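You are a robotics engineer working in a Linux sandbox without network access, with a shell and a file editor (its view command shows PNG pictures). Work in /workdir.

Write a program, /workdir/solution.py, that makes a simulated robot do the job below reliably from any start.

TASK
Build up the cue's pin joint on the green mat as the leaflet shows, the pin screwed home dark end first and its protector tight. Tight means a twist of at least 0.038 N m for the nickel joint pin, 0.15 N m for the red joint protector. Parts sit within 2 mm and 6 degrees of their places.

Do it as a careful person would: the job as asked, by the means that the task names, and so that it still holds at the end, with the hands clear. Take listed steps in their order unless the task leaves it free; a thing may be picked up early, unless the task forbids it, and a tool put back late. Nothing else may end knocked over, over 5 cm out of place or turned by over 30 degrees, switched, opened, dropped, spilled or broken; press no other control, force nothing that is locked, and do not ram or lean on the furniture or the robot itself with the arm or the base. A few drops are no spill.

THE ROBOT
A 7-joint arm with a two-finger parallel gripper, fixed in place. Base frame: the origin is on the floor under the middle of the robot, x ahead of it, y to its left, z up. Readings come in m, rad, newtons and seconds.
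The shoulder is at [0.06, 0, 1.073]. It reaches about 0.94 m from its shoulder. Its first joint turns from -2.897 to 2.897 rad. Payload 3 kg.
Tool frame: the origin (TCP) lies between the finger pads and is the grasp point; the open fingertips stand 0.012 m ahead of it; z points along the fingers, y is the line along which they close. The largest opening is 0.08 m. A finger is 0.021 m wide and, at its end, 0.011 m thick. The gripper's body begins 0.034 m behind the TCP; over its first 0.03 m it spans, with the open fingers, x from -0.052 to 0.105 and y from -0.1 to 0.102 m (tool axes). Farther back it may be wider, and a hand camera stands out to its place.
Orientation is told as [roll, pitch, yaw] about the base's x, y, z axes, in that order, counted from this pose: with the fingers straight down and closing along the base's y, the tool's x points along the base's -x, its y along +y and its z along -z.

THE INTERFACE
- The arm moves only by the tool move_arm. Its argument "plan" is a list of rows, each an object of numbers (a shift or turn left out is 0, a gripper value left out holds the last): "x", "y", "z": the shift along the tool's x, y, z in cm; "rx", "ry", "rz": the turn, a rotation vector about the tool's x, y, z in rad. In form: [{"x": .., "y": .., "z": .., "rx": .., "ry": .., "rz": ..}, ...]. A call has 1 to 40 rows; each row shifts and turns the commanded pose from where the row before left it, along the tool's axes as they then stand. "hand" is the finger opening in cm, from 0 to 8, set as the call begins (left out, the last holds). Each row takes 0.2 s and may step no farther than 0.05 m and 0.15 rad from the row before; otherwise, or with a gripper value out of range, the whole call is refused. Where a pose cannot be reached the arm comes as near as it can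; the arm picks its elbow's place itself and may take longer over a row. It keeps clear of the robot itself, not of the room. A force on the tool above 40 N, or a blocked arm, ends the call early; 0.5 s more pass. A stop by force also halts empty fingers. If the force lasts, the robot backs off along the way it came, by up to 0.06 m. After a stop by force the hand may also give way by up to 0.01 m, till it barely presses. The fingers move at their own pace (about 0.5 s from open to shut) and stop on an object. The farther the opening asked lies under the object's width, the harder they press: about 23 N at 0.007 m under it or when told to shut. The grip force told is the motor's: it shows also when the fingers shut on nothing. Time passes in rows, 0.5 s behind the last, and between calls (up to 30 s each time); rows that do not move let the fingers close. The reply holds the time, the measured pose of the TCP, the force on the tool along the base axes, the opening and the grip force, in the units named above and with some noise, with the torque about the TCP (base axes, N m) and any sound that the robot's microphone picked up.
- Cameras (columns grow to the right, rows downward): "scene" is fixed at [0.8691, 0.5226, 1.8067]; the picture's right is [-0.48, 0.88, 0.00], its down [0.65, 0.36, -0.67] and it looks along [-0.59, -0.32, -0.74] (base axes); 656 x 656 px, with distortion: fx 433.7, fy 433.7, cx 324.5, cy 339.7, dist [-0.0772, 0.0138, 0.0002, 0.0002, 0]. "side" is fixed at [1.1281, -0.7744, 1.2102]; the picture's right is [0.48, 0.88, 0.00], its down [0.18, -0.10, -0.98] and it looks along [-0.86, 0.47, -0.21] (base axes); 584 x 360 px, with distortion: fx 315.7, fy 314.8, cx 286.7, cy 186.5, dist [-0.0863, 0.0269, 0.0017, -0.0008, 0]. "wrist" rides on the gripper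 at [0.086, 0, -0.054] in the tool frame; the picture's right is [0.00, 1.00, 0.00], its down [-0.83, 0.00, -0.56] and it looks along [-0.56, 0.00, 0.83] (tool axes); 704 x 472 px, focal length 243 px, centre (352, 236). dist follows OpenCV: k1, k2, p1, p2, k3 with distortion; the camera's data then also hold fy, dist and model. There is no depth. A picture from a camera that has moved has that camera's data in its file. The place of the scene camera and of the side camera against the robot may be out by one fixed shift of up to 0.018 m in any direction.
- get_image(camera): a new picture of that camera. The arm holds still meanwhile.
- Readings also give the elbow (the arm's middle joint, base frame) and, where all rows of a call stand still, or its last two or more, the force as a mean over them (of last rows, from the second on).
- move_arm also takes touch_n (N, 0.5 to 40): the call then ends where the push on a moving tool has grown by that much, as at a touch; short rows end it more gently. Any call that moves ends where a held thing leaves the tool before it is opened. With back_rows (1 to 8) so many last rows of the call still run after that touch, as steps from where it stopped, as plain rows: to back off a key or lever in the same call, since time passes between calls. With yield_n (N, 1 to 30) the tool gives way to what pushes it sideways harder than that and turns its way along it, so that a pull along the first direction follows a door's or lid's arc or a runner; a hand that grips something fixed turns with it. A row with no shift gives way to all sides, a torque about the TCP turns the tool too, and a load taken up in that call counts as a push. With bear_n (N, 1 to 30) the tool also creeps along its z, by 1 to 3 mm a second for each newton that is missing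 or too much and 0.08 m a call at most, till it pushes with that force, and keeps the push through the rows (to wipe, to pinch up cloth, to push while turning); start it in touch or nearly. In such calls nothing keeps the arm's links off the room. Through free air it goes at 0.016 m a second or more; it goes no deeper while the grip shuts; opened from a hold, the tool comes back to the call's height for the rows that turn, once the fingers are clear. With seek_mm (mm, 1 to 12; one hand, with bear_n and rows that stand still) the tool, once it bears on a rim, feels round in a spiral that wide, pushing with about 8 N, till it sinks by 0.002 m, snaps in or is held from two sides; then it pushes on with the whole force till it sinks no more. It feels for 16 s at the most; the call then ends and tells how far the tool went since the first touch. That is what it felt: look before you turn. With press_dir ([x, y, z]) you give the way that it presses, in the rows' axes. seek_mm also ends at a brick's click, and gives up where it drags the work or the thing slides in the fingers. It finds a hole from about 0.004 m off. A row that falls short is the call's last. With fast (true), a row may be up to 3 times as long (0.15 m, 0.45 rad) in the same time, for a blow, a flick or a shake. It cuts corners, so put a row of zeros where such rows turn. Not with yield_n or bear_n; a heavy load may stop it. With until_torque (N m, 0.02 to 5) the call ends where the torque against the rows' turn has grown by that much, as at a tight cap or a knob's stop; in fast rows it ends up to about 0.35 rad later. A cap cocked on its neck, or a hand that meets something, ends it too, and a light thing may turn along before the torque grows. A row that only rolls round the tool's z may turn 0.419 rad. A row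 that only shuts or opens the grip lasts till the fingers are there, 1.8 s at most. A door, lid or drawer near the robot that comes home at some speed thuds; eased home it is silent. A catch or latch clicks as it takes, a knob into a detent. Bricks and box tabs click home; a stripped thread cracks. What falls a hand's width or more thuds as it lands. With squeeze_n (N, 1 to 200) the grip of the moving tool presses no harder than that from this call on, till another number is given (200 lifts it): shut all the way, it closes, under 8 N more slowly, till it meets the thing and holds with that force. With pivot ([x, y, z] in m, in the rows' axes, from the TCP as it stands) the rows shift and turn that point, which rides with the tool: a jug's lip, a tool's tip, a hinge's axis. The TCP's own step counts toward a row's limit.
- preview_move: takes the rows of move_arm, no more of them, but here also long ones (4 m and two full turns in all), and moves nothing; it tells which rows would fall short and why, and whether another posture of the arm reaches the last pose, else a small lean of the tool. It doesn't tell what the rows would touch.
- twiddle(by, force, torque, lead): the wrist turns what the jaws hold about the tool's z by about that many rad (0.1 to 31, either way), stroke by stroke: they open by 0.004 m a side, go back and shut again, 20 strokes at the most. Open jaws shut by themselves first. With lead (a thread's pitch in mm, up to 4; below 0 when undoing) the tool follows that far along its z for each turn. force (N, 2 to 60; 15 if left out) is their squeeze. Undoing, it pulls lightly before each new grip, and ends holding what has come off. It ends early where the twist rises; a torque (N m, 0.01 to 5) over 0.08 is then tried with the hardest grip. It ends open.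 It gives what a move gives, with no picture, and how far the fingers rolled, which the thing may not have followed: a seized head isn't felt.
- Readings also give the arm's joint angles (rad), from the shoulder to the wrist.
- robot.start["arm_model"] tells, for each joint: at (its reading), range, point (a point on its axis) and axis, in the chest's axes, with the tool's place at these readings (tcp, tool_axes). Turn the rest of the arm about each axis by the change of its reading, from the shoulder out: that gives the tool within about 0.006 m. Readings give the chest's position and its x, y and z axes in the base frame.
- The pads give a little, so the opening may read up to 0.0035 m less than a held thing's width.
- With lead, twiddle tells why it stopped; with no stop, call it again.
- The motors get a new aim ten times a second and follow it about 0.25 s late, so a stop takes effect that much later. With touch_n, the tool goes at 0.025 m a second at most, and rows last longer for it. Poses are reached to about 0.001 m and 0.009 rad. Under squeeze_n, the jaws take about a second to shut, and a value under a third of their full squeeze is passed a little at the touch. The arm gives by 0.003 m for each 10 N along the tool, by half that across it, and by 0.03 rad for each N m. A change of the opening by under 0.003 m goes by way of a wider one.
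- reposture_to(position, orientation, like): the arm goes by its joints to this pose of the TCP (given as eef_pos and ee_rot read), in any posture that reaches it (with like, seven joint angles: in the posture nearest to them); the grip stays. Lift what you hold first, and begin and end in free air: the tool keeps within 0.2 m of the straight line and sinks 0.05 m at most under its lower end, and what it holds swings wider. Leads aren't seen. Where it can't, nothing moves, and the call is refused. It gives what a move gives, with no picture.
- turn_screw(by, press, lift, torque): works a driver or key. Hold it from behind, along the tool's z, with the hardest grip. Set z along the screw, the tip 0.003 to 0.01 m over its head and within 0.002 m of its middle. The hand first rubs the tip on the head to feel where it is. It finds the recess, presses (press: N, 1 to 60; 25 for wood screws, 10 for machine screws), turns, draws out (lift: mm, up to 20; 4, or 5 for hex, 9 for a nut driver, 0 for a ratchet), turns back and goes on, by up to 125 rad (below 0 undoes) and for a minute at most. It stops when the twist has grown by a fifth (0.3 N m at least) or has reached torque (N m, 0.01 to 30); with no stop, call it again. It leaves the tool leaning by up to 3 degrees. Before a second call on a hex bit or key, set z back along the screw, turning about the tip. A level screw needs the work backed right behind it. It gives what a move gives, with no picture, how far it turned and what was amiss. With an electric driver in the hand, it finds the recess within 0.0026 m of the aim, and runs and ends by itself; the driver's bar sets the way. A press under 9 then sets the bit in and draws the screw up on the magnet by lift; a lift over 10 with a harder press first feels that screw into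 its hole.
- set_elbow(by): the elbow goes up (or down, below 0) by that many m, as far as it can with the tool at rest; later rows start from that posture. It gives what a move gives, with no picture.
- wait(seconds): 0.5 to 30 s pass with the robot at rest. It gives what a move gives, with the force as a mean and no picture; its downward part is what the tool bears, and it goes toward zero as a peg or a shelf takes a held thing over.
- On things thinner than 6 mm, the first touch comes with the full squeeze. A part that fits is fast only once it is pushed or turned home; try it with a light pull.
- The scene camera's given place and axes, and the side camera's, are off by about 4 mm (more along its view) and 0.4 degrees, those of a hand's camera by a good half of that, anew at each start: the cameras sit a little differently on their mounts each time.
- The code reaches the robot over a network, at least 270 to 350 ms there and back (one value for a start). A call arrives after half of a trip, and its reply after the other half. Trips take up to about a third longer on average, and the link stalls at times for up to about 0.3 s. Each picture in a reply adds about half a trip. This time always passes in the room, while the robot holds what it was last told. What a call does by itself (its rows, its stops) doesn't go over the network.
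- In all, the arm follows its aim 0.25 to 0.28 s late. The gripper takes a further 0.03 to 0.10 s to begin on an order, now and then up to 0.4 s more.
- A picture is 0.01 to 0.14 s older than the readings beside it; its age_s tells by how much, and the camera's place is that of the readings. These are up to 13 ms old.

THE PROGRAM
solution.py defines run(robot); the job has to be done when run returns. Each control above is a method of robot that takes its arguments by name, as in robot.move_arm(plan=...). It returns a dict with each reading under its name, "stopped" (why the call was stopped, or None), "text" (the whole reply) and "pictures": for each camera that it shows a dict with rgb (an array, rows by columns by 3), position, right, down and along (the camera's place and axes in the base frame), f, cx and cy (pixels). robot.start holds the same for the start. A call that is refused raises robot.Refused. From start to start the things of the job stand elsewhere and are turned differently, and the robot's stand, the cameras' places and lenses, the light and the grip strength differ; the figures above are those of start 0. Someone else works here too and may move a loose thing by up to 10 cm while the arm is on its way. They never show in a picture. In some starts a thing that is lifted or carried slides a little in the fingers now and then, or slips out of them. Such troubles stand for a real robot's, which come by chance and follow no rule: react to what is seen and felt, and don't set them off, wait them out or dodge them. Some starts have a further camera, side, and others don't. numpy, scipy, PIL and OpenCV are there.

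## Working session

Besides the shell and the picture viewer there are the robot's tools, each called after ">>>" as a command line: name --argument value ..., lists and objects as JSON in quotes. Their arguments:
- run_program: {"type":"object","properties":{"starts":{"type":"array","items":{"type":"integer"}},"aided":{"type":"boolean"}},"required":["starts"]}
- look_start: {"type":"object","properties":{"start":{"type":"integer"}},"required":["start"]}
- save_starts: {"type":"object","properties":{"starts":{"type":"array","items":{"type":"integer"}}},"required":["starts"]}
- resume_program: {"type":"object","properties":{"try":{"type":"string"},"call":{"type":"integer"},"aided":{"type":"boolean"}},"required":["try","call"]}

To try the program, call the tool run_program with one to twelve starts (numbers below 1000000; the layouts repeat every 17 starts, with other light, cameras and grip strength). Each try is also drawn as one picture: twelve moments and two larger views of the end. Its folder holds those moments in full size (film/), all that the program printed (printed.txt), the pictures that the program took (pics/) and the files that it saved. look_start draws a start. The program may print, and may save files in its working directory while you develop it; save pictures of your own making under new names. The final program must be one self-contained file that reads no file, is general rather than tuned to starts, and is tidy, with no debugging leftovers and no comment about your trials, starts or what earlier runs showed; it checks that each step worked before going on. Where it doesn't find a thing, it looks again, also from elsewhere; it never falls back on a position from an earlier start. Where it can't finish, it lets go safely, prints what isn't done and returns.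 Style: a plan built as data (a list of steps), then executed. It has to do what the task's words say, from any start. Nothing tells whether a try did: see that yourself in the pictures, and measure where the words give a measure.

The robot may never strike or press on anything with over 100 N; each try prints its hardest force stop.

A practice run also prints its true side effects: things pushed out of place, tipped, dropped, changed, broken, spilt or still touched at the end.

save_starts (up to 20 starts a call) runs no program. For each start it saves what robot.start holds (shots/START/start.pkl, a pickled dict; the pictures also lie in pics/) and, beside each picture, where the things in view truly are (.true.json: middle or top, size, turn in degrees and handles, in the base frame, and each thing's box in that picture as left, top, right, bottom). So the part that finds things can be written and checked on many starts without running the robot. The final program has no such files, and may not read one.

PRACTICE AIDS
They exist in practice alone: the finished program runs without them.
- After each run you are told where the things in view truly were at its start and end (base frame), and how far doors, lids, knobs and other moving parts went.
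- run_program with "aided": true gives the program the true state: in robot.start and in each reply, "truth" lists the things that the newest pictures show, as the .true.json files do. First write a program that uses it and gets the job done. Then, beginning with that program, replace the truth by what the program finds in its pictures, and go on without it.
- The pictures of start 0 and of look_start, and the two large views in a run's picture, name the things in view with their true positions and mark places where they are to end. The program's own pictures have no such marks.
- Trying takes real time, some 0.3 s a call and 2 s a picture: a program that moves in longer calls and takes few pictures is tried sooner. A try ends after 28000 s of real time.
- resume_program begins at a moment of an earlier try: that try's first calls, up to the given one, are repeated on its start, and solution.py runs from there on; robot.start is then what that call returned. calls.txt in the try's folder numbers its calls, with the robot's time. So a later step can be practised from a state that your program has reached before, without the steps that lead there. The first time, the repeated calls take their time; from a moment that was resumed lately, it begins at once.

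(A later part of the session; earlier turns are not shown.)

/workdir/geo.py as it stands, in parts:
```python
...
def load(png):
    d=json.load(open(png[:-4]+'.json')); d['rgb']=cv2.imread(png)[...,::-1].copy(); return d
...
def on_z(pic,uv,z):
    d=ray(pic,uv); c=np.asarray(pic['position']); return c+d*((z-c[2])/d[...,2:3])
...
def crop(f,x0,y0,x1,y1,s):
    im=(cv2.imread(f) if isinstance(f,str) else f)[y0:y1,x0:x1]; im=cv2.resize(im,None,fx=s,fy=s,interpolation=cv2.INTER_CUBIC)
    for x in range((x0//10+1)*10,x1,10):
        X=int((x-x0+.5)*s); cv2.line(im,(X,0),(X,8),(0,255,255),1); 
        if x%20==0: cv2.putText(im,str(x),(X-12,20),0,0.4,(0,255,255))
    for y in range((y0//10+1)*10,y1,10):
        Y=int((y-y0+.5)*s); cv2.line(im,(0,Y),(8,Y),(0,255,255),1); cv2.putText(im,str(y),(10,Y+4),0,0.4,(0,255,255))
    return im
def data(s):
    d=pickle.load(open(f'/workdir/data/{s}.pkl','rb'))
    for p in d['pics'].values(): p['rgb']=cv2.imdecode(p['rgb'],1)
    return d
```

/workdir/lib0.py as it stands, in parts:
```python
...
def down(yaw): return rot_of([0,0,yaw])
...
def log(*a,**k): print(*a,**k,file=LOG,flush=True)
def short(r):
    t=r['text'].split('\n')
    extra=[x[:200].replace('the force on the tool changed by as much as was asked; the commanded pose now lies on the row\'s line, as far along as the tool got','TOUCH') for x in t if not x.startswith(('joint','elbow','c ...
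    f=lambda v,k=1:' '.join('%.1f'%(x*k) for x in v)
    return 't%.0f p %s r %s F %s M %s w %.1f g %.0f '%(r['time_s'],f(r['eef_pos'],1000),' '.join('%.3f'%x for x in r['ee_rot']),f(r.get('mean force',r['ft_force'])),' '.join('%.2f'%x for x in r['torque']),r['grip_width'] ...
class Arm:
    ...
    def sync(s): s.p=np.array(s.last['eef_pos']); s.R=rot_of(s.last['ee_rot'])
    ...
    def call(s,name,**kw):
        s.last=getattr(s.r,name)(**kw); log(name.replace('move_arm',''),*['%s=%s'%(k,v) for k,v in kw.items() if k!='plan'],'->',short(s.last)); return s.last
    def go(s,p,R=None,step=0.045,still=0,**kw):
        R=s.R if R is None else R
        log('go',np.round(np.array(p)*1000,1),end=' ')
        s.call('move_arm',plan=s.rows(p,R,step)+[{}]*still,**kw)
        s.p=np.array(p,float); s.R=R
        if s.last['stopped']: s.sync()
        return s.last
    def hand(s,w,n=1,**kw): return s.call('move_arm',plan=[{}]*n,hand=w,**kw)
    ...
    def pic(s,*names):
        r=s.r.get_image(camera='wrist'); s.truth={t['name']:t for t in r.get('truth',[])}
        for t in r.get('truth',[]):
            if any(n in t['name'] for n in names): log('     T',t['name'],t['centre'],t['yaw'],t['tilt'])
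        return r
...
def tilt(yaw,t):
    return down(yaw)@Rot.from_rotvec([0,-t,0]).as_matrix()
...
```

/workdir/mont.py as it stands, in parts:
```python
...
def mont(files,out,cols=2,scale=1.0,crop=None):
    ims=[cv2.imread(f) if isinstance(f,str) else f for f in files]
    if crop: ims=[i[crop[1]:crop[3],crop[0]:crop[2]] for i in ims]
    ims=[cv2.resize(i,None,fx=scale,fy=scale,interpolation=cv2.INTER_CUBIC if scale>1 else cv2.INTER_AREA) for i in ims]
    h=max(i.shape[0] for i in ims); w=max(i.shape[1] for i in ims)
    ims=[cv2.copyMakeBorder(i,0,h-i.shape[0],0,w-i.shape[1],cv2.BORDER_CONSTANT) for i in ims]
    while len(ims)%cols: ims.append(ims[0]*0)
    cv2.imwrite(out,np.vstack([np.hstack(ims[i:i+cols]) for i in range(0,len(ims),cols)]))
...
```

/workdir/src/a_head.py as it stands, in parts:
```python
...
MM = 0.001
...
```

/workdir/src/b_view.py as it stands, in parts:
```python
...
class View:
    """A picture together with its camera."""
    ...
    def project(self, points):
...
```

```bash
cd /workdir && R=$(ls -d runs/*_start10 | tail -1); cut -c1-220 $R/log.txt | grep -v -E 'leaflet|^go|hand=4' ; sed -n 160,170p $R/calls.txt
```

```text
==== 0.861 200
 hand=0 squeeze_n=200 -> t505 p 389.6 602.7 860.5 r 0.002 0.002 1.573 F 2.0 0.4 0.2 M -0.01 0.03 0.00 w 21.2 g 39 
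     T red joint protector [0.39, 0.603, 0.847] -124.0 0
 -> t507 p 389.7 602.8 860.5 r 0.001 0.003 1.536 F 0.0 0.4 1.1 M 0.06 0.01 0.06 w 21.2 g 39 
 -> t508 p 389.8 602.8 860.5 r 0.003 0.000 1.500 F 1.2 -0.1 0.2 M 0.02 0.04 0.20 w 21.2 g 39 
 -> t510 p 389.8 602.7 860.4 r 0.005 0.001 1.462 F -0.4 -0.1 0.4 M 0.00 0.03 0.28 w 21.2 g 39 
 -> t511 p 389.8 603.0 860.4 r 0.001 -0.002 1.262 F 0.6 -0.3 -0.1 M 0.03 0.04 0.20 w 21.2 g 39 
 -> t512 p 390.0 603.1 860.4 r 0.001 -0.004 1.063 F 0.9 0.1 0.7 M 0.00 -0.01 0.39 w 21.1 g 39 
 -> t513 p 390.0 603.1 860.4 r 0.000 -0.001 0.865 F -0.1 -0.6 0.5 M 0.00 0.02 0.29 w 21.1 g 39 
     T red joint protector [0.39, 0.603, 0.847] -133.0 0
 hand=0 squeeze_n=200 -> t520 p 389.7 604.4 859.9 r 0.000 0.005 1.557 F 2.2 0.3 0.1 M 0.01 -0.01 0.09 w 20.6 g 39 
 until_torque=0.12 -> t521 p 389.8 604.7 859.9 r -0.001 0.006 1.555 F 0.3 0.3 -1.3 M 0.05 0.01 0.03 w 20.7 g 39 stopped in row 2: the torque grew by the amount asked; the commanded pose is now the measured one
 hand=0 squeeze_n=200 -> t527 p 390.7 602.7 862.4 r 0.000 0.005 1.567 F -0.2 -0.1 0.0 M 0.04 0.02 -0.02 w 20.7 g 39 
 until_torque=0.16 -> t528 p 390.5 602.6 862.3 r 0.002 0.006 1.531 F -0.4 -1.0 0.2 M 0.00 0.02 0.00 w 20.7 g 39 stopped in row 3: the torque grew by the amount asked; the commanded pose is now the measured one
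 hand=0 squeeze_n=200 -> t533 p 390.7 601.8 861.0 r -0.003 -0.005 1.566 F 0.9 -0.0 -0.1 M 0.02 0.01 0.05 w 20.8 g 39 
 until_torque=0.2 -> t534 p 390.8 601.6 861.0 r 0.000 -0.002 1.553 F 0.6 -0.6 0.5 M -0.01 0.01 -0.01 w 20.9 g 39 stopped in row 2: the torque grew by the amount asked; the commanded pose is now the measured one
 hand=0 squeeze_n=200 -> t540 p 390.2 603.4 860.5 r -0.003 -0.003 1.572 F 0.9 0.1 0.3 M 0.02 0.01 0.05 w 21.1 g 39 
 until_torque=0.3 -> t541 p 390.3 603.6 860.5 r -0.002 0.000 1.545 F 1.3 0.1 0.1 M 0.04 -0.02 0.03 w 21.2 g 39 stopped in row 3: the torque grew by the amount asked; the commanded pose is now the measured one
     T red joint protector [0.39, 0.603, 0.847] -132.0 0
==== 0.861 22
 hand=0 squeeze_n=22 -> t547 p 390.6 602.6 863.5 r -0.001 -0.002 1.570 F 0.4 -0.0 0.1 M 0.00 0.01 0.02 w 21.5 g 19 
     T red joint protector [0.39, 0.603, 0.847] -132.0 0
 -> t549 p 390.6 602.6 863.5 r -0.002 -0.002 1.541 F 0.2 0.0 0.0 M 0.01 -0.01 0.19 w 21.5 g 19 
 -> t550 p 390.5 602.8 863.5 r -0.002 -0.004 1.498 F 3.2 0.4 -0.6 M 0.01 -0.02 0.16 w 21.5 g 20 
 -> t552 p 390.6 602.9 863.5 r -0.005 -0.005 1.459 F 0.6 -0.1 1.4 M -0.03 -0.02 0.13 w 21.6 g 19 
 -> t553 p 390.7 602.7 863.3 r -0.002 -0.007 1.260 F 1.8 0.1 2.0 M -0.01 -0.05 0.15 w 21.3 g 20 
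 -> t554 p 390.9 603.1 863.2 r 0.001 -0.002 1.055 F 1.1 0.2 2.7 M -0.02 0.04 0.12 w 21.2 g 18 
 -> t556 p 390.6 602.5 863.1 r -0.003 0.000 0.859 F 2.4 -1.9 0.9 M 0.00 -0.01 0.18 w 21.6 g 22 
     T red joint protector [0.39, 0.603, 0.847] -133.0 0
 hand=0 squeeze_n=22 -> t564 p 390.4 602.5 859.8 r 0.001 0.001 1.562 F 1.9 -0.8 0.1 M -0.01 -0.07 0.07 w 21.1 g 23 
 until_torque=0.12 -> t565 p 390.4 602.8 859.9 r 0.004 0.000 1.556 F 1.5 -0.2 0.4 M 0.06 -0.01 0.02 w 21.3 g 24 stopped in row 2: the torque grew by the amount asked; the commanded pose is now the measured one
 hand=0 squeeze_n=22 -> t571 p 390.0 603.3 860.9 r -0.003 0.005 1.575 F 0.4 0.1 0.1 M 0.00 -0.01 0.00 w 21.1 g 23 
 until_torque=0.16 -> t572 p 390.0 603.3 860.8 r -0.002 0.003 1.529 F -0.3 -0.1 0.7 M 0.03 0.06 -0.07 w 21.1 g 23 stopped in row 3: the torque grew by the amount asked; the commanded pose is now the measured one
 hand=0 squeeze_n=22 -> t578 p 390.0 603.2 860.8 r -0.001 0.004 1.565 F 0.1 0.2 0.2 M 0.01 -0.01 -0.03 w 21.2 g 23 
 until_torque=0.2 -> t579 p 390.0 603.0 860.8 r -0.001 0.006 1.527 F -0.6 -1.0 0.4 M -0.03 0.06 -0.02 w 21.2 g 23 stopped in row 3: the torque grew by the amount asked; the commanded pose is now the measured one
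 hand=0 squeeze_n=22 -> t585 p 390.0 603.0 860.9 r -0.005 -0.002 1.573 F 0.1 0.2 0.2 M 0.00 -0.01 0.02 w 21.2 g 19 
 until_torque=0.3 -> t587 p 390.1 603.4 860.9 r -0.001 -0.003 1.410 F 0.3 0.3 0.5 M 0.03 -0.03 -0.02 w 21.3 g 19 stopped in row 5: the torque grew by the amount asked; the commanded pose is now the measured one
     T red joint protector [0.39, 0.603, 0.847] -132.0 0
==== 0.85 200
 hand=0 squeeze_n=200 -> t593 p 390.6 603.8 850.1 r -0.001 0.001 1.574 F -1.3 -0.0 0.1 M -0.01 0.05 0.03 w 20.9 g 40 
     T red joint protector [0.39, 0.603, 0.847] -133.0 0
 -> t595 p 390.5 603.6 850.1 r -0.001 0.000 1.547 F -1.0 -0.3 -0.8 M 0.02 0.04 0.44 w 20.9 g 39 
 -> t597 p 390.5 603.8 850.1 r 0.000 0.001 1.510 F 0.5 -0.7 -0.7 M 0.01 -0.04 0.43 w 21.1 g 39 
 -> t598 p 390.5 604.1 850.2 r -0.001 0.001 1.465 F 1.5 0.4 0.6 M 0.01 0.02 0.37 w 21.2 g 40 
 -> t599 p 390.3 604.2 849.8 r 0.000 -0.001 1.262 F 1.2 5.3 0.7 M -0.03 0.01 0.23 w 21.2 g 39 
 -> t600 p 390.2 602.8 849.9 r 0.000 -0.001 1.067 F -1.0 -2.5 1.6 M 0.06 -0.03 0.48 w 20.9 g 39 
 -> t602 p 390.1 602.8 849.9 r 0.000 0.003 0.864 F -2.9 -3.2 1.4 M -0.05 -0.02 0.31 w 21.2 g 38 
     T red joint protector [0.39, 0.603, 0.847] -133.0 0
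 hand=0 squeeze_n=200 -> t608 p 390.6 602.8 850.0 r -0.004 -0.001 1.560 F -1.1 -0.0 0.2 M 0.01 0.03 0.06 w 21.0 g 39 
 until_torque=0.12 -> t610 p 390.6 603.0 850.0 r -0.005 0.001 1.556 F -0.6 0.3 0.9 M 0.01 0.06 -0.04 w 21.0 g 39 stopped in row 2: the torque grew by the amount asked; the commanded pose is now the measured one
 hand=0 squeeze_n=200 -> t615 p 389.6 603.3 850.8 r -0.001 -0.001 1.575 F -0.0 -0.0 0.1 M 0.04 0.07 0.06 w 20.8 g 39 
 until_torque=0.16 -> t616 p 389.7 603.1 850.8 r -0.001 -0.003 1.556 F 0.5 0.2 1.1 M 0.00 0.01 0.02 w 20.9 g 39 stopped in row 2: the torque grew by the amount asked; the commanded pose is now the measured one
 hand=0 squeeze_n=200 -> t621 p 389.7 602.9 849.3 r 0.000 -0.003 1.575 F -0.1 0.1 -0.1 M -0.02 0.00 0.00 w 21.0 g 39 
 until_torque=0.2 -> t623 p 389.7 602.9 849.3 r 0.000 -0.003 1.564 F -0.6 0.5 0.1 M 0.04 0.01 0.01 w 20.7 g 38 stopped in row 2: the torque grew by the amount asked; the commanded pose is now the measured one
 hand=0 squeeze_n=200 -> t628 p 389.7 601.7 850.1 r -0.003 -0.004 1.573 F 0.0 0.1 -0.1 M 0.00 -0.02 0.06 w 20.8 g 39 
 until_torque=0.3 -> t629 p 389.6 602.0 850.1 r 0.002 -0.003 1.559 F -0.6 0.6 0.3 M 0.06 0.03 -0.02 w 21.0 g 39 stopped in row 3: the torque grew by the amount asked; the commanded pose is now the measured one
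     T red joint protector [0.39, 0.603, 0.847] -131.0 0
==== 0.85 22
 hand=0 squeeze_n=22 -> t635 p 390.0 603.0 850.6 r -0.002 -0.003 1.569 F -0.5 -0.1 -0.2 M 0.08 0.05 -0.01 w 21.2 g 19 
     T red joint protector [0.39, 0.603, 0.847] -131.0 0
 -> t637 p 390.0 603.0 850.6 r -0.003 -0.004 1.542 F -0.4 -1.3 0.5 M 0.01 0.03 0.23 w 21.2 g 19 
 -> t638 p 390.1 603.0 850.4 r 0.000 -0.003 1.500 F 0.2 -0.6 -0.2 M -0.02 0.04 0.35 w 21.3 g 20 
 -> t640 p 390.1 603.0 850.4 r 0.000 -0.001 1.459 F 1.1 0.2 -2.6 M 0.00 -0.02 0.28 w 21.3 g 19 
 -> t642 p 390.1 602.7 850.6 r -0.003 0.002 1.252 F -0.3 0.2 -2.5 M 0.09 0.09 0.12 w 21.9 g 20 
 -> t643 p 390.4 602.9 850.9 r -0.001 0.003 1.059 F 0.5 -0.3 -3.5 M 0.09 0.00 0.16 w 21.2 g 19 
 -> t645 p 391.2 604.7 851.5 r -0.002 0.003 0.853 F 4.6 0.8 -1.2 M -0.01 0.02 0.16 w 21.4 g 22 
     T red joint protector [0.39, 0.603, 0.847] -133.0 0
 hand=0 squeeze_n=22 -> t653 p 390.0 602.1 848.1 r 0.000 -0.003 1.569 F 2.1 1.2 -0.1 M -0.01 0.01 0.03 w 21.3 g 18 
 until_torque=0.12 -> t654 p 390.0 602.2 848.1 r -0.001 -0.004 1.565 F 0.8 0.1 -0.2 M 0.01 0.00 0.01 w 21.3 g 19 stopped in row 2: the torque grew by the amount asked; the commanded pose is now the measured one
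 hand=0 squeeze_n=22 -> t660 p 389.7 602.8 851.6 r 0.000 -0.004 1.577 F -0.1 -0.0 0.1 M 0.01 -0.01 0.03 w 21.7 g 19 
 until_torque=0.16 -> t661 p 389.7 602.8 851.6 r 0.002 -0.004 1.531 F 0.1 0.7 -0.6 M 0.05 0.02 -0.06 w 21.3 g 19 stopped in row 3: the torque grew by the amount asked; the commanded pose is now the measured one
 hand=0 squeeze_n=22 -> t667 p 391.2 602.2 848.9 r -0.001 -0.005 1.577 F -0.1 -0.0 -0.1 M 0.02 -0.01 0.02 w 21.2 g 19 
 until_torque=0.2 -> t668 p 391.1 602.4 848.9 r 0.001 -0.004 1.538 F -0.5 0.4 -0.6 M -0.01 0.02 0.03 w 21.2 g 20 stopped in row 3: the torque grew by the amount asked; the commanded pose is now the measured one
 hand=0 squeeze_n=22 -> t674 p 390.2 602.4 850.6 r 0.000 -0.004 1.576 F 1.2 -0.9 0.2 M -0.04 0.02 0.03 w 21.5 g 19 
 until_torque=0.3 -> t678 p 390.2 602.7 850.6 r -0.003 -0.004 1.184 F 4.8 1.7 -0.5 M -0.03 0.03 0.12 w 21.6 g 20 
     T red joint protector [0.39, 0.603, 0.847] -133.0 0
160 376.0 s get_image
161 378.4 s move_arm
162 378.6 s get_image
163 392.0 s move_arm
164 392.4 s get_image
165 442.4 s twiddle
166 442.6 s get_image
167 497.4 s twiddle
168 497.6 s get_image
169 499.1 s wait
170 500.9 s move_arm
```

```bash
cd /workdir
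cat lib0.py > solution.py && cat >> solution.py <<'EOF'
def spiral(r0,r1,pitch,step):
    pts=[np.zeros(2)]; th=0; r=r0
    while r<r1:
        pts.append(r*np.array([np.cos(th),np.sin(th)])); d=step/max(r,step); th+=d; r+=pitch*d/(2*np.pi)
    return [dict(x=float(d[0])/10,y=float(d[1])/10) for d in np.diff(pts,axis=0)][:40]
def run(robot):
    a=Arm(robot); R=down(np.pi/2); S=np.array([0.29,0.603,0.822]); Z=np.array([0,0,1.]); rng=np.random.default_rng(1)
    a.go([a.p[0],a.p[1],1.05]); a.go([0.29,0.5,1.0],R); a.pic(); T=dict(a.truth)
    nm='brass joint ring'
    P=np.array(T[nm]['centre'])
    a.go([P[0],P[1],0.90],R,hand=3.6); a.go([P[0],P[1],0.765],still=1)
    a.go([P[0],P[1],0.745],step=0.002,touch_n=2); a.go(a.p+Z*0.0005)
    a.hand(0,3); a.go([P[0],P[1],0.90]); zt=0.835
    a.go([S[0],S[1],0.90]); offs=[]
    for k in range(6):
        a.go(S+[0,0,0.03]+rng.normal(size=3)*0.004,still=1); a.pic(); offs.append(a.p-np.array(a.truth[nm]['centre']))
    off=np.mean(offs,0); off[2]=0; log('OFF',off)
    strat={'yield':dict(plan=[{}]*10,bear_n=4,yield_n=1),
           'wiggle':dict(plan=spiral(0.5,2.2,0.8,0.6),bear_n=2),
           'wigyield':dict(plan=spiral(0.5,2.2,0.8,0.6),bear_n=3,yield_n=3),
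           'seek2':dict(plan=[{}]*5,bear_n=2,seek_mm=3)}
    for name,kw in strat.items():
      for rad in (1.2,1.2,2.0,2.0):
        th=rng.uniform(0,6.28); Q=S+off+np.array([np.cos(th),np.sin(th),0])*rad*0.001
        a.go([Q[0],Q[1],zt+0.005],R); r=a.go([Q[0],Q[1],zt-0.004],step=0.002,touch_n=2); a.pic(); t0=a.truth[nm]
        if r['stopped']: r=a.call('move_arm',**kw); a.sync()
        a.pic(); t=a.truth[nm]; log('RES',name,rad,np.round((np.array(t0['centre'])-S)*1000),'->',np.round((np.array(t['centre'])-S)*1000),t['tilt'],short(r)[40:])
        a.go([a.p[0],a.p[1],zt+0.008],step=0.004)
        if t['tilt']>8: return
EOF
```

```text
(no output)
```

>>> run_program --starts '[0]' --aided true

```text
start 0: the program ran to its end; ended at 37 s after 28 calls; force stops 0; side effects: joint brass is still touched; picture: runs/017_start0/film.png
truly, at the start (base frame, m): black joint ring middle [0.177, 0.398, 0.742], turned -114.0 degrees; purple stitch ring middle [0.395, 0.512, 0.743], turned 178.0 degrees; brass joint ring middle [0.119, 0.538, 0.742], turned 170.0 degrees; cream joint collar middle [0.259, 0.496, 0.753], turned 34.0 degrees; nickel joint pin middle [0.371, 0.453, 0.788], turned 0.0 degrees; red joint protector middle [0.391, 0.389, 0.751], turned -180.0 degrees
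truly, at the end (base frame, m): black joint ring middle [0.177, 0.398, 0.742], turned -114.0 degrees; purple stitch ring middle [0.395, 0.512, 0.743], turned 178.0 degrees; brass joint ring middle [0.29, 0.603, 0.83], turned 165.0 degrees; cream joint collar middle [0.259, 0.496, 0.753], turned 34.0 degrees; nickel joint pin middle [0.371, 0.453, 0.788], turned 0.0 degrees; red joint protector middle [0.391, 0.389, 0.751], turned -180.0 degrees; joint parts board middle [0.29, 0.453, 0.755], turned 0.0 degrees; pin joint leaflet middle [0.247, 0.857, 0.873], turned 7.0 degrees; green tip tin middle [0.04, 0.573, 0.748], turned -6.0 degrees; blue chalk box middle [0.04, 0.478, 0.751], turned 8.0 degrees; cracked sleeve middle [0.61, 0.583, 0.818], turned 0.0 degrees; cream butt cap middle [0.61, 0.583, 0.872], turned 0.0 degrees; screw-in bumper middle [0.61, 0.583, 0.875], turned 0.0 degrees; white mailer right inner wall middle [-0.062, 0.5, 0.741], turned to 0.0 degrees (shut 90.0, open 0.0); white mailer right back ear middle [-0.138, 0.583, 0.741], turned to 0.0 degrees (shut 90.0, open 0.0); white mailer right outer wall middle [-0.128, 0.5, 0.741], turned to -0.0 degrees (shut 90.0, open 0.0)
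truly, parts that move: white mailer right inner wall turns from 90 (shut) to 0 (open) degrees: 0 at the start, 0 to 0 on the way, 0 at the end; white mailer right wall top turns from 90 (shut) to 0 (open) degrees: 0 at the start, 0 to 0 on the way, 0 at the end; white mailer right outer wall turns from 90 (shut) to 0 (open) degrees: -0 at the start, -0 to -0 on the way, -0 at the end; white mailer right back ear turns from 90 (shut) to 0 (open) degrees: 0 at the start, 0 to 0 on the way, 0 at the end; white mailer right front ear turns from 90 (shut) to 0 (open) degrees: -0 at the start, -0 to -0 on the way, -0 at the end; white mailer right lid wing turns from 90 (shut) to 0 (open) degrees: 0 at the start, 0 to 0 on the way, 0 at the end
```

```bash
cd /workdir && R=$(ls -d runs/* | tail -1); grep -E 'RES|OFF' $R/log.txt | cut -c1-260
```

```text
OFF [-0.000392    0.00097555  0.        ]
RES yield 1.2 [0. 1. 0.] -> [ 0.  0. -2.] 12 1.571 F -0.8 -0.7 3.3 M 0.02 -0.04 -0.01 w 21.1 g 23 
```

```bash
cd /workdir && cat lib0.py > solution.py && cat >> solution.py <<'EOF'
def run(robot):
    a=Arm(robot); out=[]; rng=np.random.default_rng(0)
    R=down(np.pi/2); P=np.array([0.29,0.59,0.845])
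    a.go([a.p[0],a.p[1],1.08]); a.go(P+[0,0,0.1],R); a.go(P,R,still=2)
    def shot(tag):
        p=a.pic()['pictures']['wrist']; out.append((tag,a.p.copy(),{k:v for k,v in a.last.items() if k!='pictures'},p))
    shot('first')
    for d in [(0,0,-2),(0,0,-2),(.5,0,0),(.5,0,0),(.5,0,0),(-.5,0,0),(-.5,0,0),(-1,0,0),(0,.5,0),(0,.5,0),(0,.5,0),(0,-.5,0),(0,-.5,0),(0,-1,0),(0,0,-2),(0,0,2),(0,0,2),(0,0,-5),(0,0,5),(0,0,-5),(0,0,5),(0,0,-5),(0,0,5),(1,1,0),(0,0,-5),(0,0,5),(-1,-1,0),(0,0,-5)]:
        a.go(a.p+np.array(d)*0.001,step=0.002); shot(str(d))
    pickle.dump(out,open('out.pkl','wb'))
EOF
cat > /tmp/d.py <<'EOF'
import sys,pickle,glob; sys.path.insert(0,'/workdir')
from geo import on_z
exec(open('src/a_head.py').read()); PIXEL_OFFSET=0; exec(open('src/b_view.py').read())
np.set_printoptions(precision=2,suppress=True,linewidth=200,formatter={'float':'{:5.2f}'.format})
out=pickle.load(open(sorted(glob.glob('runs/*'))[-1]+'/out.pkl','rb'))
v0=View(out[0][3]); g=lambda p:cv2.cvtColor(p['rgb'],cv2.COLOR_RGB2GRAY)
m=np.zeros((472,704),np.uint8); m[8:235,8:-8]=255; m[170:,310:400]=0
p0=cv2.goodFeaturesToTrack(g(out[0][3]),300,0.003,8,mask=m)[:,0]
P=on_z(out[0][3],p0,0.743); c0=out[0][1]; r0=np.array(out[0][2]['eef_pos'])
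for tag,cmd,r,p in out:
    p1,st,_=cv2.calcOpticalFlowPyrLK(g(out[0][3]),g(p),p0,None,winSize=(21,21))
    def res(x): return np.r_[(v0.project(P-x[:3]*MM)+x[3:5]-p1).ravel(),x[3:5]*3]
    f=least_squares(res,np.zeros(5),loss='soft_l1',f_scale=0.1); x=f.x
    print('%-13s'%tag,'cmd',(cmd-c0)*1000,'true-cmd',x[:3]-(cmd-c0)*1000,'read-cmd',(np.array(r['eef_pos'])-r0-cmd+c0)*1000,'%.2f'%np.median(np.abs(f.fun)))
EOF
```

```text
(no output)
```

>>> run_program --starts '[0]'

```text
start 0: the program ran to its end; ended at 56 s after 60 calls; force stops 0; side effects: none; picture: runs/018_start0/film.png
truly, at the start (base frame, m): black joint ring middle [0.177, 0.398, 0.742], turned -114.0 degrees; purple stitch ring middle [0.395, 0.512, 0.743], turned 178.0 degrees; brass joint ring middle [0.119, 0.538, 0.742], turned 170.0 degrees; cream joint collar middle [0.259, 0.496, 0.753], turned 34.0 degrees; nickel joint pin middle [0.371, 0.453, 0.788], turned 0.0 degrees; red joint protector middle [0.391, 0.389, 0.751], turned -180.0 degrees
truly, at the end (base frame, m): black joint ring middle [0.177, 0.398, 0.742], turned -114.0 degrees; purple stitch ring middle [0.395, 0.512, 0.743], turned 178.0 degrees; brass joint ring middle [0.119, 0.538, 0.742], turned 170.0 degrees; cream joint collar middle [0.259, 0.496, 0.753], turned 34.0 degrees; nickel joint pin middle [0.371, 0.453, 0.788], turned 0.0 degrees; red joint protector middle [0.391, 0.389, 0.751], turned -180.0 degrees; joint parts board middle [0.29, 0.453, 0.755], turned 0.0 degrees; pin joint leaflet middle [0.247, 0.857, 0.873], turned 7.0 degrees; green tip tin middle [0.04, 0.573, 0.748], turned -6.0 degrees; blue chalk box middle [0.04, 0.478, 0.751], turned 8.0 degrees; cracked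 sleeve middle [0.61, 0.583, 0.818], turned 0.0 degrees; cream butt cap middle [0.61, 0.583, 0.872], turned 0.0 degrees; screw-in bumper middle [0.61, 0.583, 0.875], turned 0.0 degrees; white mailer right inner wall middle [-0.062, 0.5, 0.741], turned to 0.0 degrees (shut 90.0, open 0.0); white mailer right outer wall middle [-0.128, 0.5, 0.741], turned to -0.0 degrees (shut 90.0, open 0.0); white mailer right back ear middle [-0.138, 0.583, 0.741], turned to 0.0 degrees (shut 90.0, open 0.0)
truly, parts that move: white mailer right inner wall turns from 90 (shut) to 0 (open) degrees: 0 at the start, 0 to 0 on the way, 0 at the end; white mailer right wall top turns from 90 (shut) to 0 (open) degrees: 0 at the start, 0 to 0 on the way, 0 at the end; white mailer right outer wall turns from 90 (shut) to 0 (open) degrees: -0 at the start, -0 to -0 on the way, -0 at the end; white mailer right back ear turns from 90 (shut) to 0 (open) degrees: 0 at the start, 0 to 0 on the way, 0 at the end
```

```bash
cd /workdir && python /tmp/d.py
```

```text
first         cmd [ 0.00  0.00  0.00] true-cmd [ 0.00  0.01  0.01] read-cmd [ 0.00  0.00  0.00] 0.00
(0, 0, -2)    cmd [ 0.00  0.00 -2.00] true-cmd [-0.05  0.05 -0.06] read-cmd [ 0.50  0.20 -0.20] 0.11
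(0, 0, -2)    cmd [ 0.00  0.00 -4.00] true-cmd [ 0.93  0.37 -0.61] read-cmd [ 1.20  0.60 -0.20] 0.20
(0.5, 0, 0)   cmd [ 0.50  0.00 -4.00] true-cmd [ 0.51  0.39 -0.66] read-cmd [ 0.70  0.50 -0.40] 0.34
(0.5, 0, 0)   cmd [ 1.00  0.00 -4.00] true-cmd [ 1.48 -0.00 -0.64] read-cmd [ 3.00  0.20 -0.60] 0.29
(0.5, 0, 0)   cmd [ 1.50  0.00 -4.00] true-cmd [ 0.93 -0.03  0.49] read-cmd [ 1.40 -0.10 -0.30] 0.29
(-0.5, 0, 0)  cmd [ 1.00  0.00 -4.00] true-cmd [ 1.26  0.99 -0.97] read-cmd [ 1.30  1.00 -0.40] 0.69
(-0.5, 0, 0)  cmd [ 0.50  0.00 -4.00] true-cmd [ 0.43  0.42 -0.56] read-cmd [ 0.70  0.10 -0.20] 0.21
(-1, 0, 0)    cmd [-0.50  0.00 -4.00] true-cmd [ 0.66 -0.00 -0.62] read-cmd [ 1.00 -0.70  0.40] 0.25
(0, 0.5, 0)   cmd [-0.50  0.50 -4.00] true-cmd [ 1.42 -0.15 -0.67] read-cmd [ 1.70  0.30 -1.60] 0.20
(0, 0.5, 0)   cmd [-0.50  1.00 -4.00] true-cmd [ 0.79  1.41 -1.01] read-cmd [ 1.90  1.30 -2.30] 0.34
(0, 0.5, 0)   cmd [-0.50  1.50 -4.00] true-cmd [ 0.86  0.89 -1.14] read-cmd [ 2.00  0.90 -2.00] 0.50
(0, -0.5, 0)  cmd [-0.50  1.00 -4.00] true-cmd [ 0.72 15.55  8.56] read-cmd [ 2.00  1.40 -2.00] 3.82
(0, -0.5, 0)  cmd [-0.50  0.50 -4.00] true-cmd [ 0.79  1.52 -0.28] read-cmd [ 1.60  2.30  0.00] 0.32
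(0, -1, 0)    cmd [-0.50 -0.50 -4.00] true-cmd [ 1.45  0.93 -0.52] read-cmd [ 2.30  0.60 -1.50] 0.27
(0, 0, -2)    cmd [-0.50 -0.50 -6.00] true-cmd [ 1.39  1.11  0.46] read-cmd [ 2.10  2.20  0.30] 0.27
(0, 0, 2)     cmd [-0.50 -0.50 -4.00] true-cmd [ 1.18  0.68 -0.71] read-cmd [ 2.10  1.20 -0.90] 0.26
(0, 0, 2)     cmd [-0.50 -0.50 -2.00] true-cmd [ 1.11  0.63 -1.79] read-cmd [ 1.30  0.40 -1.10] 0.17
(0, 0, -5)    cmd [-0.50 -0.50 -7.00] true-cmd [ 1.18  0.56 -0.85] read-cmd [ 0.80  0.40 -1.70] 0.41
(0, 0, 5)     cmd [-0.50 -0.50 -2.00] true-cmd [ 1.12  0.68 -0.70] read-cmd [ 2.20  1.90 -0.90] 0.13
(0, 0, -5)    cmd [-0.50 -0.50 -7.00] true-cmd [ 1.10  0.68 -0.76] read-cmd [ 1.80  1.20  0.60] 0.36
(0, 0, 5)     cmd [-0.50 -0.50 -2.00] true-cmd [ 1.29  0.50 -0.43] read-cmd [ 1.10  1.40 -1.40] 0.14
(0, 0, -5)    cmd [-0.50 -0.50 -7.00] true-cmd [ 1.58  0.48 -1.05] read-cmd [ 1.60  0.80 -0.50] 0.46
(0, 0, 5)     cmd [-0.50 -0.50 -2.00] true-cmd [ 1.39  0.56 -0.51] read-cmd [ 2.10  1.40 -0.90] 0.18
(1, 1, 0)     cmd [ 0.50  0.50 -2.00] true-cmd [ 1.42  0.25 -0.67] read-cmd [ 1.50  0.60 -0.90] 0.31
(0, 0, -5)    cmd [ 0.50  0.50 -7.00] true-cmd [ 9.17 -12.83 -22.17] read-cmd [ 1.40  0.60  0.10] 6.25
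(0, 0, 5)     cmd [ 0.50  0.50 -2.00] true-cmd [ 1.24  0.34 -0.58] read-cmd [ 1.10  0.80 -0.40] 0.20
(-1, -1, 0)   cmd [-0.50 -0.50 -2.00] true-cmd [ 1.00  0.58 -0.58] read-cmd [ 1.50  1.20 -0.10] 0.15
(0, 0, -5)    cmd [-0.50 -0.50 -7.00] true-cmd [ 1.06  0.59 -1.04] read-cmd [ 1.90  0.90 -0.60] 0.37
```

```bash
cd /workdir
cat lib0.py > solution.py && cat >> solution.py <<'EOF'
def spiral(r0,r1,pitch,step):
    pts=[np.zeros(2)]; th=0; r=r0
    while r<r1:
        pts.append(r*np.array([np.cos(th),np.sin(th)])); d=step/max(r,step); th+=d; r+=pitch*d/(2*np.pi)
    return [dict(x=float(d[0])/10,y=float(d[1])/10) for d in np.diff(pts,axis=0)][:40]
def run(robot):
    a=Arm(robot); R=down(np.pi/2); S=np.array([0.29,0.603,0.822]); Z=np.array([0,0,1.]); rng=np.random.default_rng(1)
    a.go([a.p[0],a.p[1],1.05]); a.go([0.29,0.5,1.0],R); a.pic(); T=dict(a.truth)
    nm='brass joint ring'; zt=0.835
    def pick(P):
        a.go([P[0],P[1],0.90],R,hand=3.6); a.go([P[0],P[1],0.765],still=1)
        a.go([P[0],P[1],0.745],step=0.002,touch_n=2); a.go(a.p+Z*0.0005)
        a.hand(0,3); a.go([P[0],P[1],0.90]); 
        a.go([S[0],S[1],0.90]); offs=[]
        for k in range(4):
            a.go(S+[0,0,0.03]+rng.normal(size=3)*0.004,still=1); a.pic(); offs.append(a.p-np.array(a.truth[nm]['centre']))
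        off=np.mean(offs,0); off[2]=0; log('OFF',off); return off
    off=pick(np.array(T[nm]['centre']))
    strat={'yield':dict(plan=[{}]*10,bear_n=2,yield_n=1),
           'wiggle':dict(plan=spiral(0.5,2.2,0.8,0.6),bear_n=1.5),
           'wigyield':dict(plan=spiral(0.5,2.2,0.8,0.6),bear_n=2,yield_n=2),
           'desc':dict(plan=[dict(z=0.1)]*6,touch_n=3,yield_n=1)}
    for name,kw in strat.items():
      for rad in (1.2,1.2,1.2,2.0,2.0,2.0):
        th=rng.uniform(0,6.28); Q=S+off+np.array([np.cos(th),np.sin(th),0])*rad*0.001
        a.go([Q[0],Q[1],zt+0.005],R); r=a.go([Q[0],Q[1],zt-0.004],step=0.002,touch_n=1.5); a.pic(); t0=a.truth[nm]
        if r['stopped']: r=a.call('move_arm',**kw); a.sync()
        a.pic(); t=a.truth[nm]; log('RES',name,rad,np.round((np.array(t0['centre'])-S)*1000),t0['tilt'],'->',np.round((np.array(t['centre'])-S)*1000),t['tilt'],short(r)[22:])
        a.go([a.p[0],a.p[1],zt+0.008],step=0.004)
        if t['tilt']>4:
            P=np.array([0.16,0.55]); a.go([*P,0.86],R); a.go([*P,0.757]); a.hand(3.6,2); a.go([*P,0.8]); a.pic(); off=pick(np.array(a.truth[nm]['centre']))
EOF
```

```text
(no output)
```

>>> run_program --starts '[0]' --aided true

```text
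start 0: the program ran to its end; ended at 260 s after 161 calls; force stops 0; side effects: joint brass is still touched; picture: runs/019_start0/film.png
truly, at the start (base frame, m): black joint ring middle [0.177, 0.398, 0.742], turned -114.0 degrees; purple stitch ring middle [0.395, 0.512, 0.743], turned 178.0 degrees; brass joint ring middle [0.119, 0.538, 0.742], turned 170.0 degrees; cream joint collar middle [0.259, 0.496, 0.753], turned 34.0 degrees; nickel joint pin middle [0.371, 0.453, 0.788], turned 0.0 degrees; red joint protector middle [0.391, 0.389, 0.751], turned -180.0 degrees
truly, at the end (base frame, m): black joint ring middle [0.177, 0.398, 0.742], turned -114.0 degrees; purple stitch ring middle [0.395, 0.512, 0.743], turned 178.0 degrees; brass joint ring middle [0.294, 0.601, 0.833], turned 166.0 degrees; cream joint collar middle [0.259, 0.496, 0.753], turned 34.0 degrees; nickel joint pin middle [0.371, 0.453, 0.788], turned 0.0 degrees; red joint protector middle [0.391, 0.389, 0.751], turned -180.0 degrees; joint parts board middle [0.29, 0.453, 0.755], turned 0.0 degrees; pin joint leaflet middle [0.247, 0.857, 0.873], turned 7.0 degrees; green tip tin middle [0.04, 0.573, 0.748], turned -6.0 degrees; blue chalk box middle [0.04, 0.478, 0.751], turned 8.0 degrees; cracked sleeve middle [0.61, 0.583, 0.818], turned 0.0 degrees; cream butt cap middle [0.61, 0.583, 0.872], turned 0.0 degrees; screw-in bumper middle [0.61, 0.583, 0.875], turned 0.0 degrees; white mailer right inner wall middle [-0.062, 0.5, 0.741], turned to 0.0 degrees (shut 90.0, open 0.0); white mailer right back ear middle [-0.138, 0.583, 0.741], turned to 0.0 degrees (shut 90.0, open 0.0); white mailer right outer wall middle [-0.128, 0.5, 0.741], turned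 to -0.0 degrees (shut 90.0, open 0.0)
truly, parts that move: white mailer right inner wall turns from 90 (shut) to 0 (open) degrees: 0 at the start, 0 to 0 on the way, 0 at the end; white mailer right wall top turns from 90 (shut) to 0 (open) degrees: 0 at the start, 0 to 0 on the way, 0 at the end; white mailer right outer wall turns from 90 (shut) to 0 (open) degrees: -0 at the start, -0 to -0 on the way, -0 at the end; white mailer right back ear turns from 90 (shut) to 0 (open) degrees: 0 at the start, 0 to 0 on the way, 0 at the end; white mailer right front ear turns from 90 (shut) to 0 (open) degrees: -0 at the start, -0 to -0 on the way, -0 at the end; white mailer right lid wing turns from 90 (shut) to 0 (open) degrees: 0 at the start, 0 to 0 on the way, 0 at the end
```

```bash
cd /workdir && R=$(ls -d runs/* | tail -1); grep -E 'RES|OFF' $R/log.txt | cut -c1-200
```

```text
OFF [ 0.00104961 -0.00041349  0.        ]
RES yield 1.2 [0. 0. 1.] 1 -> [ 0.  0. -3.] 1 0 r 0.001 0.005 1.568 F 0.3 -0.5 0.9 M -0.03 0.04 0.01 w 21.2 g 23 
RES yield 1.2 [ 1. -1.  2.] 1 -> [0. 0. 1.] 1 3 r -0.004 -0.008 1.577 F -0.5 1.3 1.9 M 0.03 0.02 0.03 w 21.2 g 23 
RES yield 1.2 [-2. -1.  2.] 1 -> [-2. -1.  2.] 1 2 r -0.002 0.004 1.569 F -0.2 -0.2 2.0 M 0.03 -0.04 0.00 w 21.2 g 23 
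RES yield 2.0 [-1.  1.  2.] 1 -> [-1.  1.  2.] 1 0 r 0.000 0.006 1.569 F 0.9 -0.6 2.0 M 0.02 -0.02 0.02 w 21.2 g 23 
RES yield 2.0 [3. 0. 2.] 1 -> [3. 0. 2.] 1 8 r 0.002 -0.004 1.568 F -0.2 -0.3 2.1 M 0.02 -0.02 -0.01 w 21.2 g 22 
RES yield 2.0 [-1. -1.  2.] 0 -> [ 0.  0. -2.] 0 4 r 0.003 -0.003 1.579 F 1.0 0.8 0.7 M 0.00 0.00 0.03 w 21.2 g 23 
RES wiggle 1.2 [1. 0. 2.] 1 -> [ 0. -2.  3.] 1 8 r -0.001 0.006 1.570 F -0.3 0.5 1.0 M -0.02 -0.03 0.01 w 21.2 g 23 
RES wiggle 1.2 [2. 0. 2.] 1 -> [ 0.  0. -1.] 1 1 r -0.003 -0.009 1.572 F 1.1 3.6 1.2 M 0.04 -0.01 -0.02 w 21.2 g 22 
RES wiggle 1.2 [ 2. -3.  3.] 1 -> [ 1. -5.  2.] 0 .9 r 0.001 0.007 1.569 F 1.1 0.3 2.5 M 0.00 0.00 0.00 w 21.2 g 23 
RES wiggle 2.0 [0. 0. 0.] 1 -> [0. 0. 0.] 1 .7 r 0.005 -0.001 1.570 F -0.8 0.0 0.0 M 0.00 0.01 -0.01 w 21.2 g 23 
RES wiggle 2.0 [-1. -2.  2.] 1 -> [-2. -3.  2.] 1 .8 r 0.001 -0.004 1.567 F 0.7 0.6 2.7 M -0.03 -0.06 0.01 w 21.2 g 23 
RES wiggle 2.0 [ 2. -2.  2.] 1 -> [ 0. -4.  2.] 1 .3 r -0.001 0.000 1.573 F 1.5 -1.1 2.6 M 0.00 0.02 0.03 w 21.1 g 22 
RES wigyield 1.2 [ 3. -4.  2.] 1 -> [ 1. -5.  2.] 1 .5 r -0.001 0.000 1.573 F 0.7 0.1 2.9 M 0.01 0.02 -0.02 w 21.1 g 23 
RES wigyield 1.2 [ 1. -3.  2.] 2 -> [-2. -4.  2.] 2 .9 r -0.001 0.002 1.573 F 1.3 -0.8 1.6 M -0.01 -0.03 0.01 w 21.1 g 23 
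RES wigyield 1.2 [ 0. -3.  2.] 3 -> [-1. -1.  2.] 3 .5 r 0.000 -0.001 1.563 F 3.0 0.6 1.9 M 0.03 -0.04 0.00 w 21.1 g 23 
RES wigyield 2.0 [1. 0. 1.] 2 -> [ 0.  0. -4.] 2 .0 r -0.001 0.000 1.572 F 3.3 1.0 0.8 M 0.00 -0.05 -0.01 w 21.1 g 23 
RES wigyield 2.0 [0. 1. 2.] 1 -> [ 0.  0. -4.] 1 .1 r -0.001 0.000 1.572 F 3.3 0.7 1.1 M 0.00 -0.06 0.00 w 21.1 g 23 
RES wigyield 2.0 [ 0. -1.  2.] 1 -> [-1. -1.  2.] 1 .5 r 0.006 0.003 1.570 F 2.4 -0.1 2.4 M 0.03 0.00 0.02 w 21.1 g 23 
RES desc 1.2 [-1. -3.  2.] 1 -> [-1. -3.  2.] 1 .3 r 0.001 -0.002 1.569 F 0.4 0.1 0.0 M -0.03 -0.01 0.01 w 21.1 g 23 stopped in row 4: TOUCH
RES desc 1.2 [ 2. -1.  2.] 1 -> [ 2. -1.  2.] 1 .6 r 0.001 -0.002 1.571 F 0.3 0.3 0.8 M -0.02 -0.04 0.04 w 21.1 g 22 stopped in row 3: TOUCH
RES desc 1.2 [ 0. -2.  2.] 1 -> [ 0. -1.  1.] 1 .4 r 0.001 -0.002 1.569 F 0.2 0.4 0.0 M -0.01 0.00 -0.03 w 21.1 g 23 stopped in row 4: TOUCH
RES desc 2.0 [ 2. -4.  2.] 1 -> [ 2. -4.  2.] 1 .3 r 0.001 -0.002 1.571 F -0.3 0.8 1.0 M 0.02 -0.01 0.01 w 21.1 g 23 stopped in row 4: TOUCH
RES desc 2.0 [-2. -3.  2.] 1 -> [-1. -3.  2.] 1 .5 r 0.001 -0.002 1.571 F -0.5 -0.1 0.6 M -0.01 0.01 0.00 w 21.1 g 23 stopped in row 4: TOUCH
RES desc 2.0 [ 4. -2.  3.] 1 -> [ 4. -2.  3.] 1 .5 r 0.001 -0.002 1.569 F 0.0 -0.4 0.9 M 0.01 0.00 0.01 w 21.1 g 23 stopped in row 2: TOUCH
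```

```bash
cd /workdir
python - <<'EOF'
import sys; sys.path.insert(0,'/workdir')
from geo import *; from mont import mont
ims=[]
for s,k in [(0,'over0'),(0,'s0'),(5,'s1'),(9,'s4')]:
    d=data(s); im=d['pics'][k]['rgb'][...,::-1]; im=(255*(im/255.)**0.6).astype(np.uint8)
    ims+= [crop(im,180,285,290,395,6),crop(im,420,285,530,395,6)]
mont(ims[:4],'v/m.png',2)
EOF
```

```text
(no output)
```

View /workdir/v/m.png

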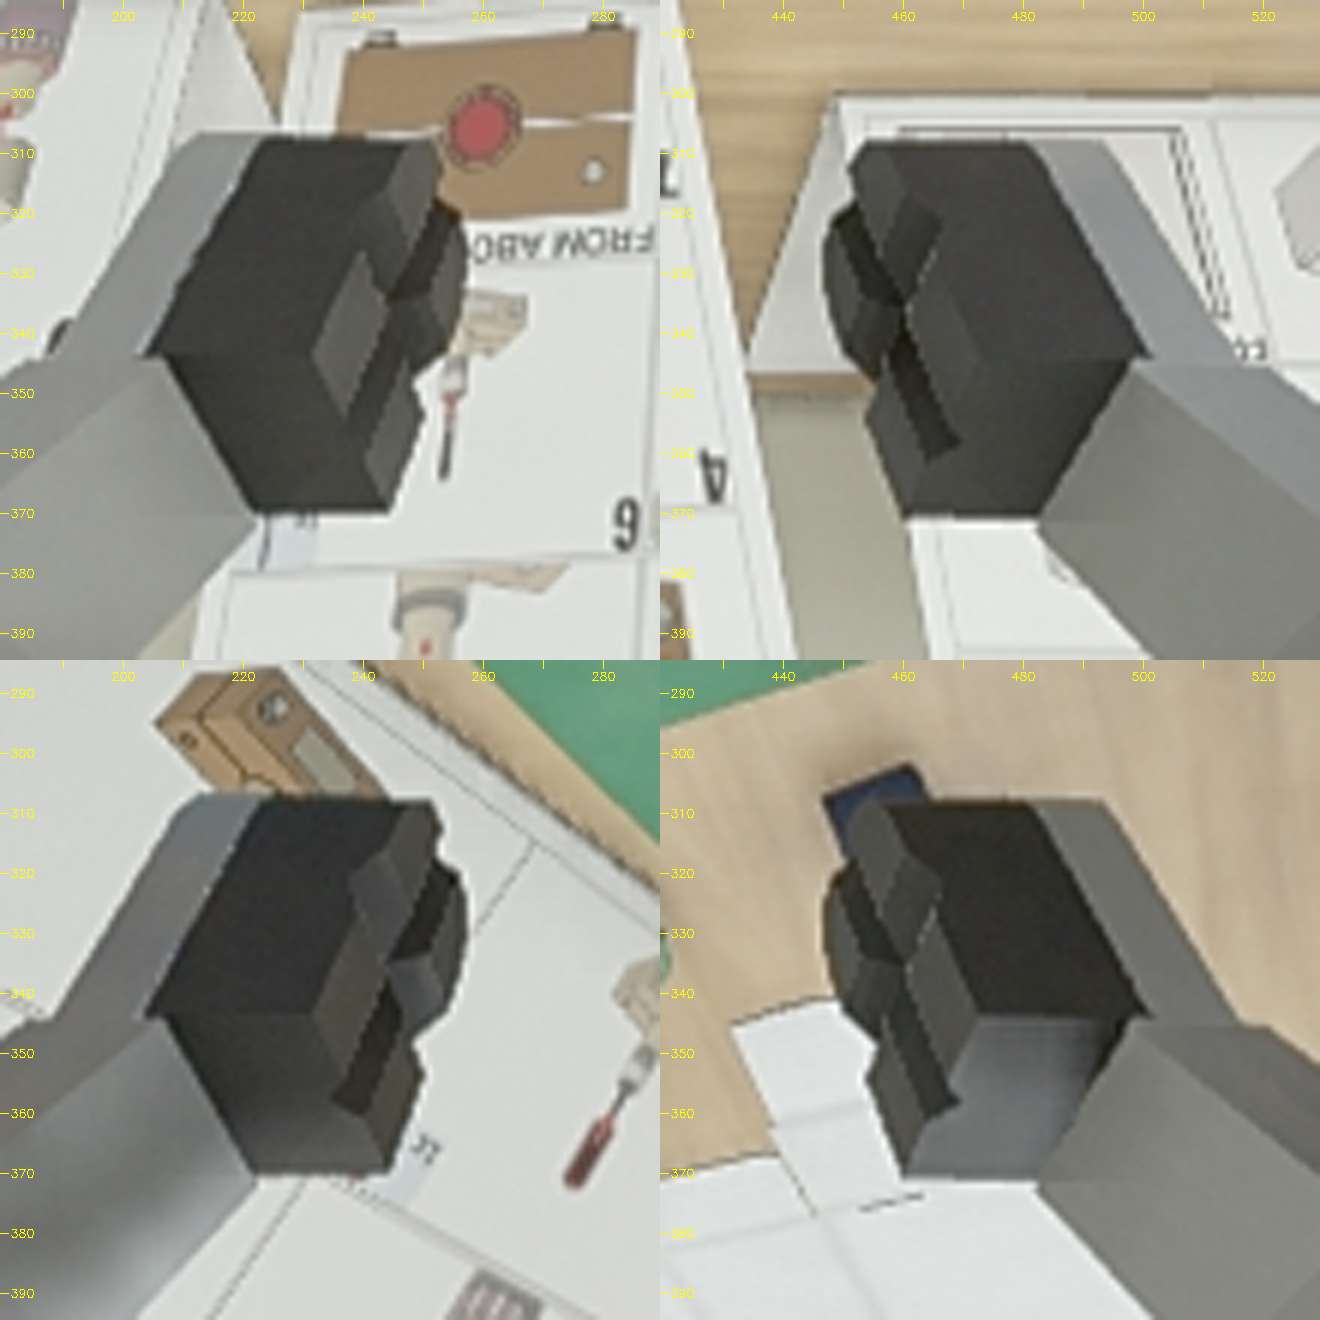

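```bash
cd /workdir && cat > /tmp/e.py <<'EOF'
import sys; sys.path.insert(0,'/workdir')
from geo import *; from mont import mont
N={'black':'black joint ring','purple':'purple stitch ring','brass':'brass joint ring','cream':'cream joint collar','red':'red joint protector','nickel':'nickel joint pin'}
rows=[]
for s in range(17):
    d=data(s); row=[]
    for k in ['black','purple','brass','cream']:
        P=np.array(d['truth'][N[k]]['centre'])
        for v in ['s0','s1','s2','s4',k+'0']:
            p=d['pics'][v]; uv=project(p,P); dist=(P-p['position'])@p['along']; r=0.024*243/dist
            g=np.linspace(-r,r,72); X,Y=np.meshgrid(uv[0]+g,uv[1]+g)
            row.append(cv2.remap(p['rgb'],X.astype('f4'),Y.astype('f4'),cv2.INTER_CUBIC)[...,::-1])
    rows.append(np.hstack(row))
cv2.imwrite('v/m.png',np.vstack(rows))
EOF
python /tmp/e.py
```

```text
(no output)
```

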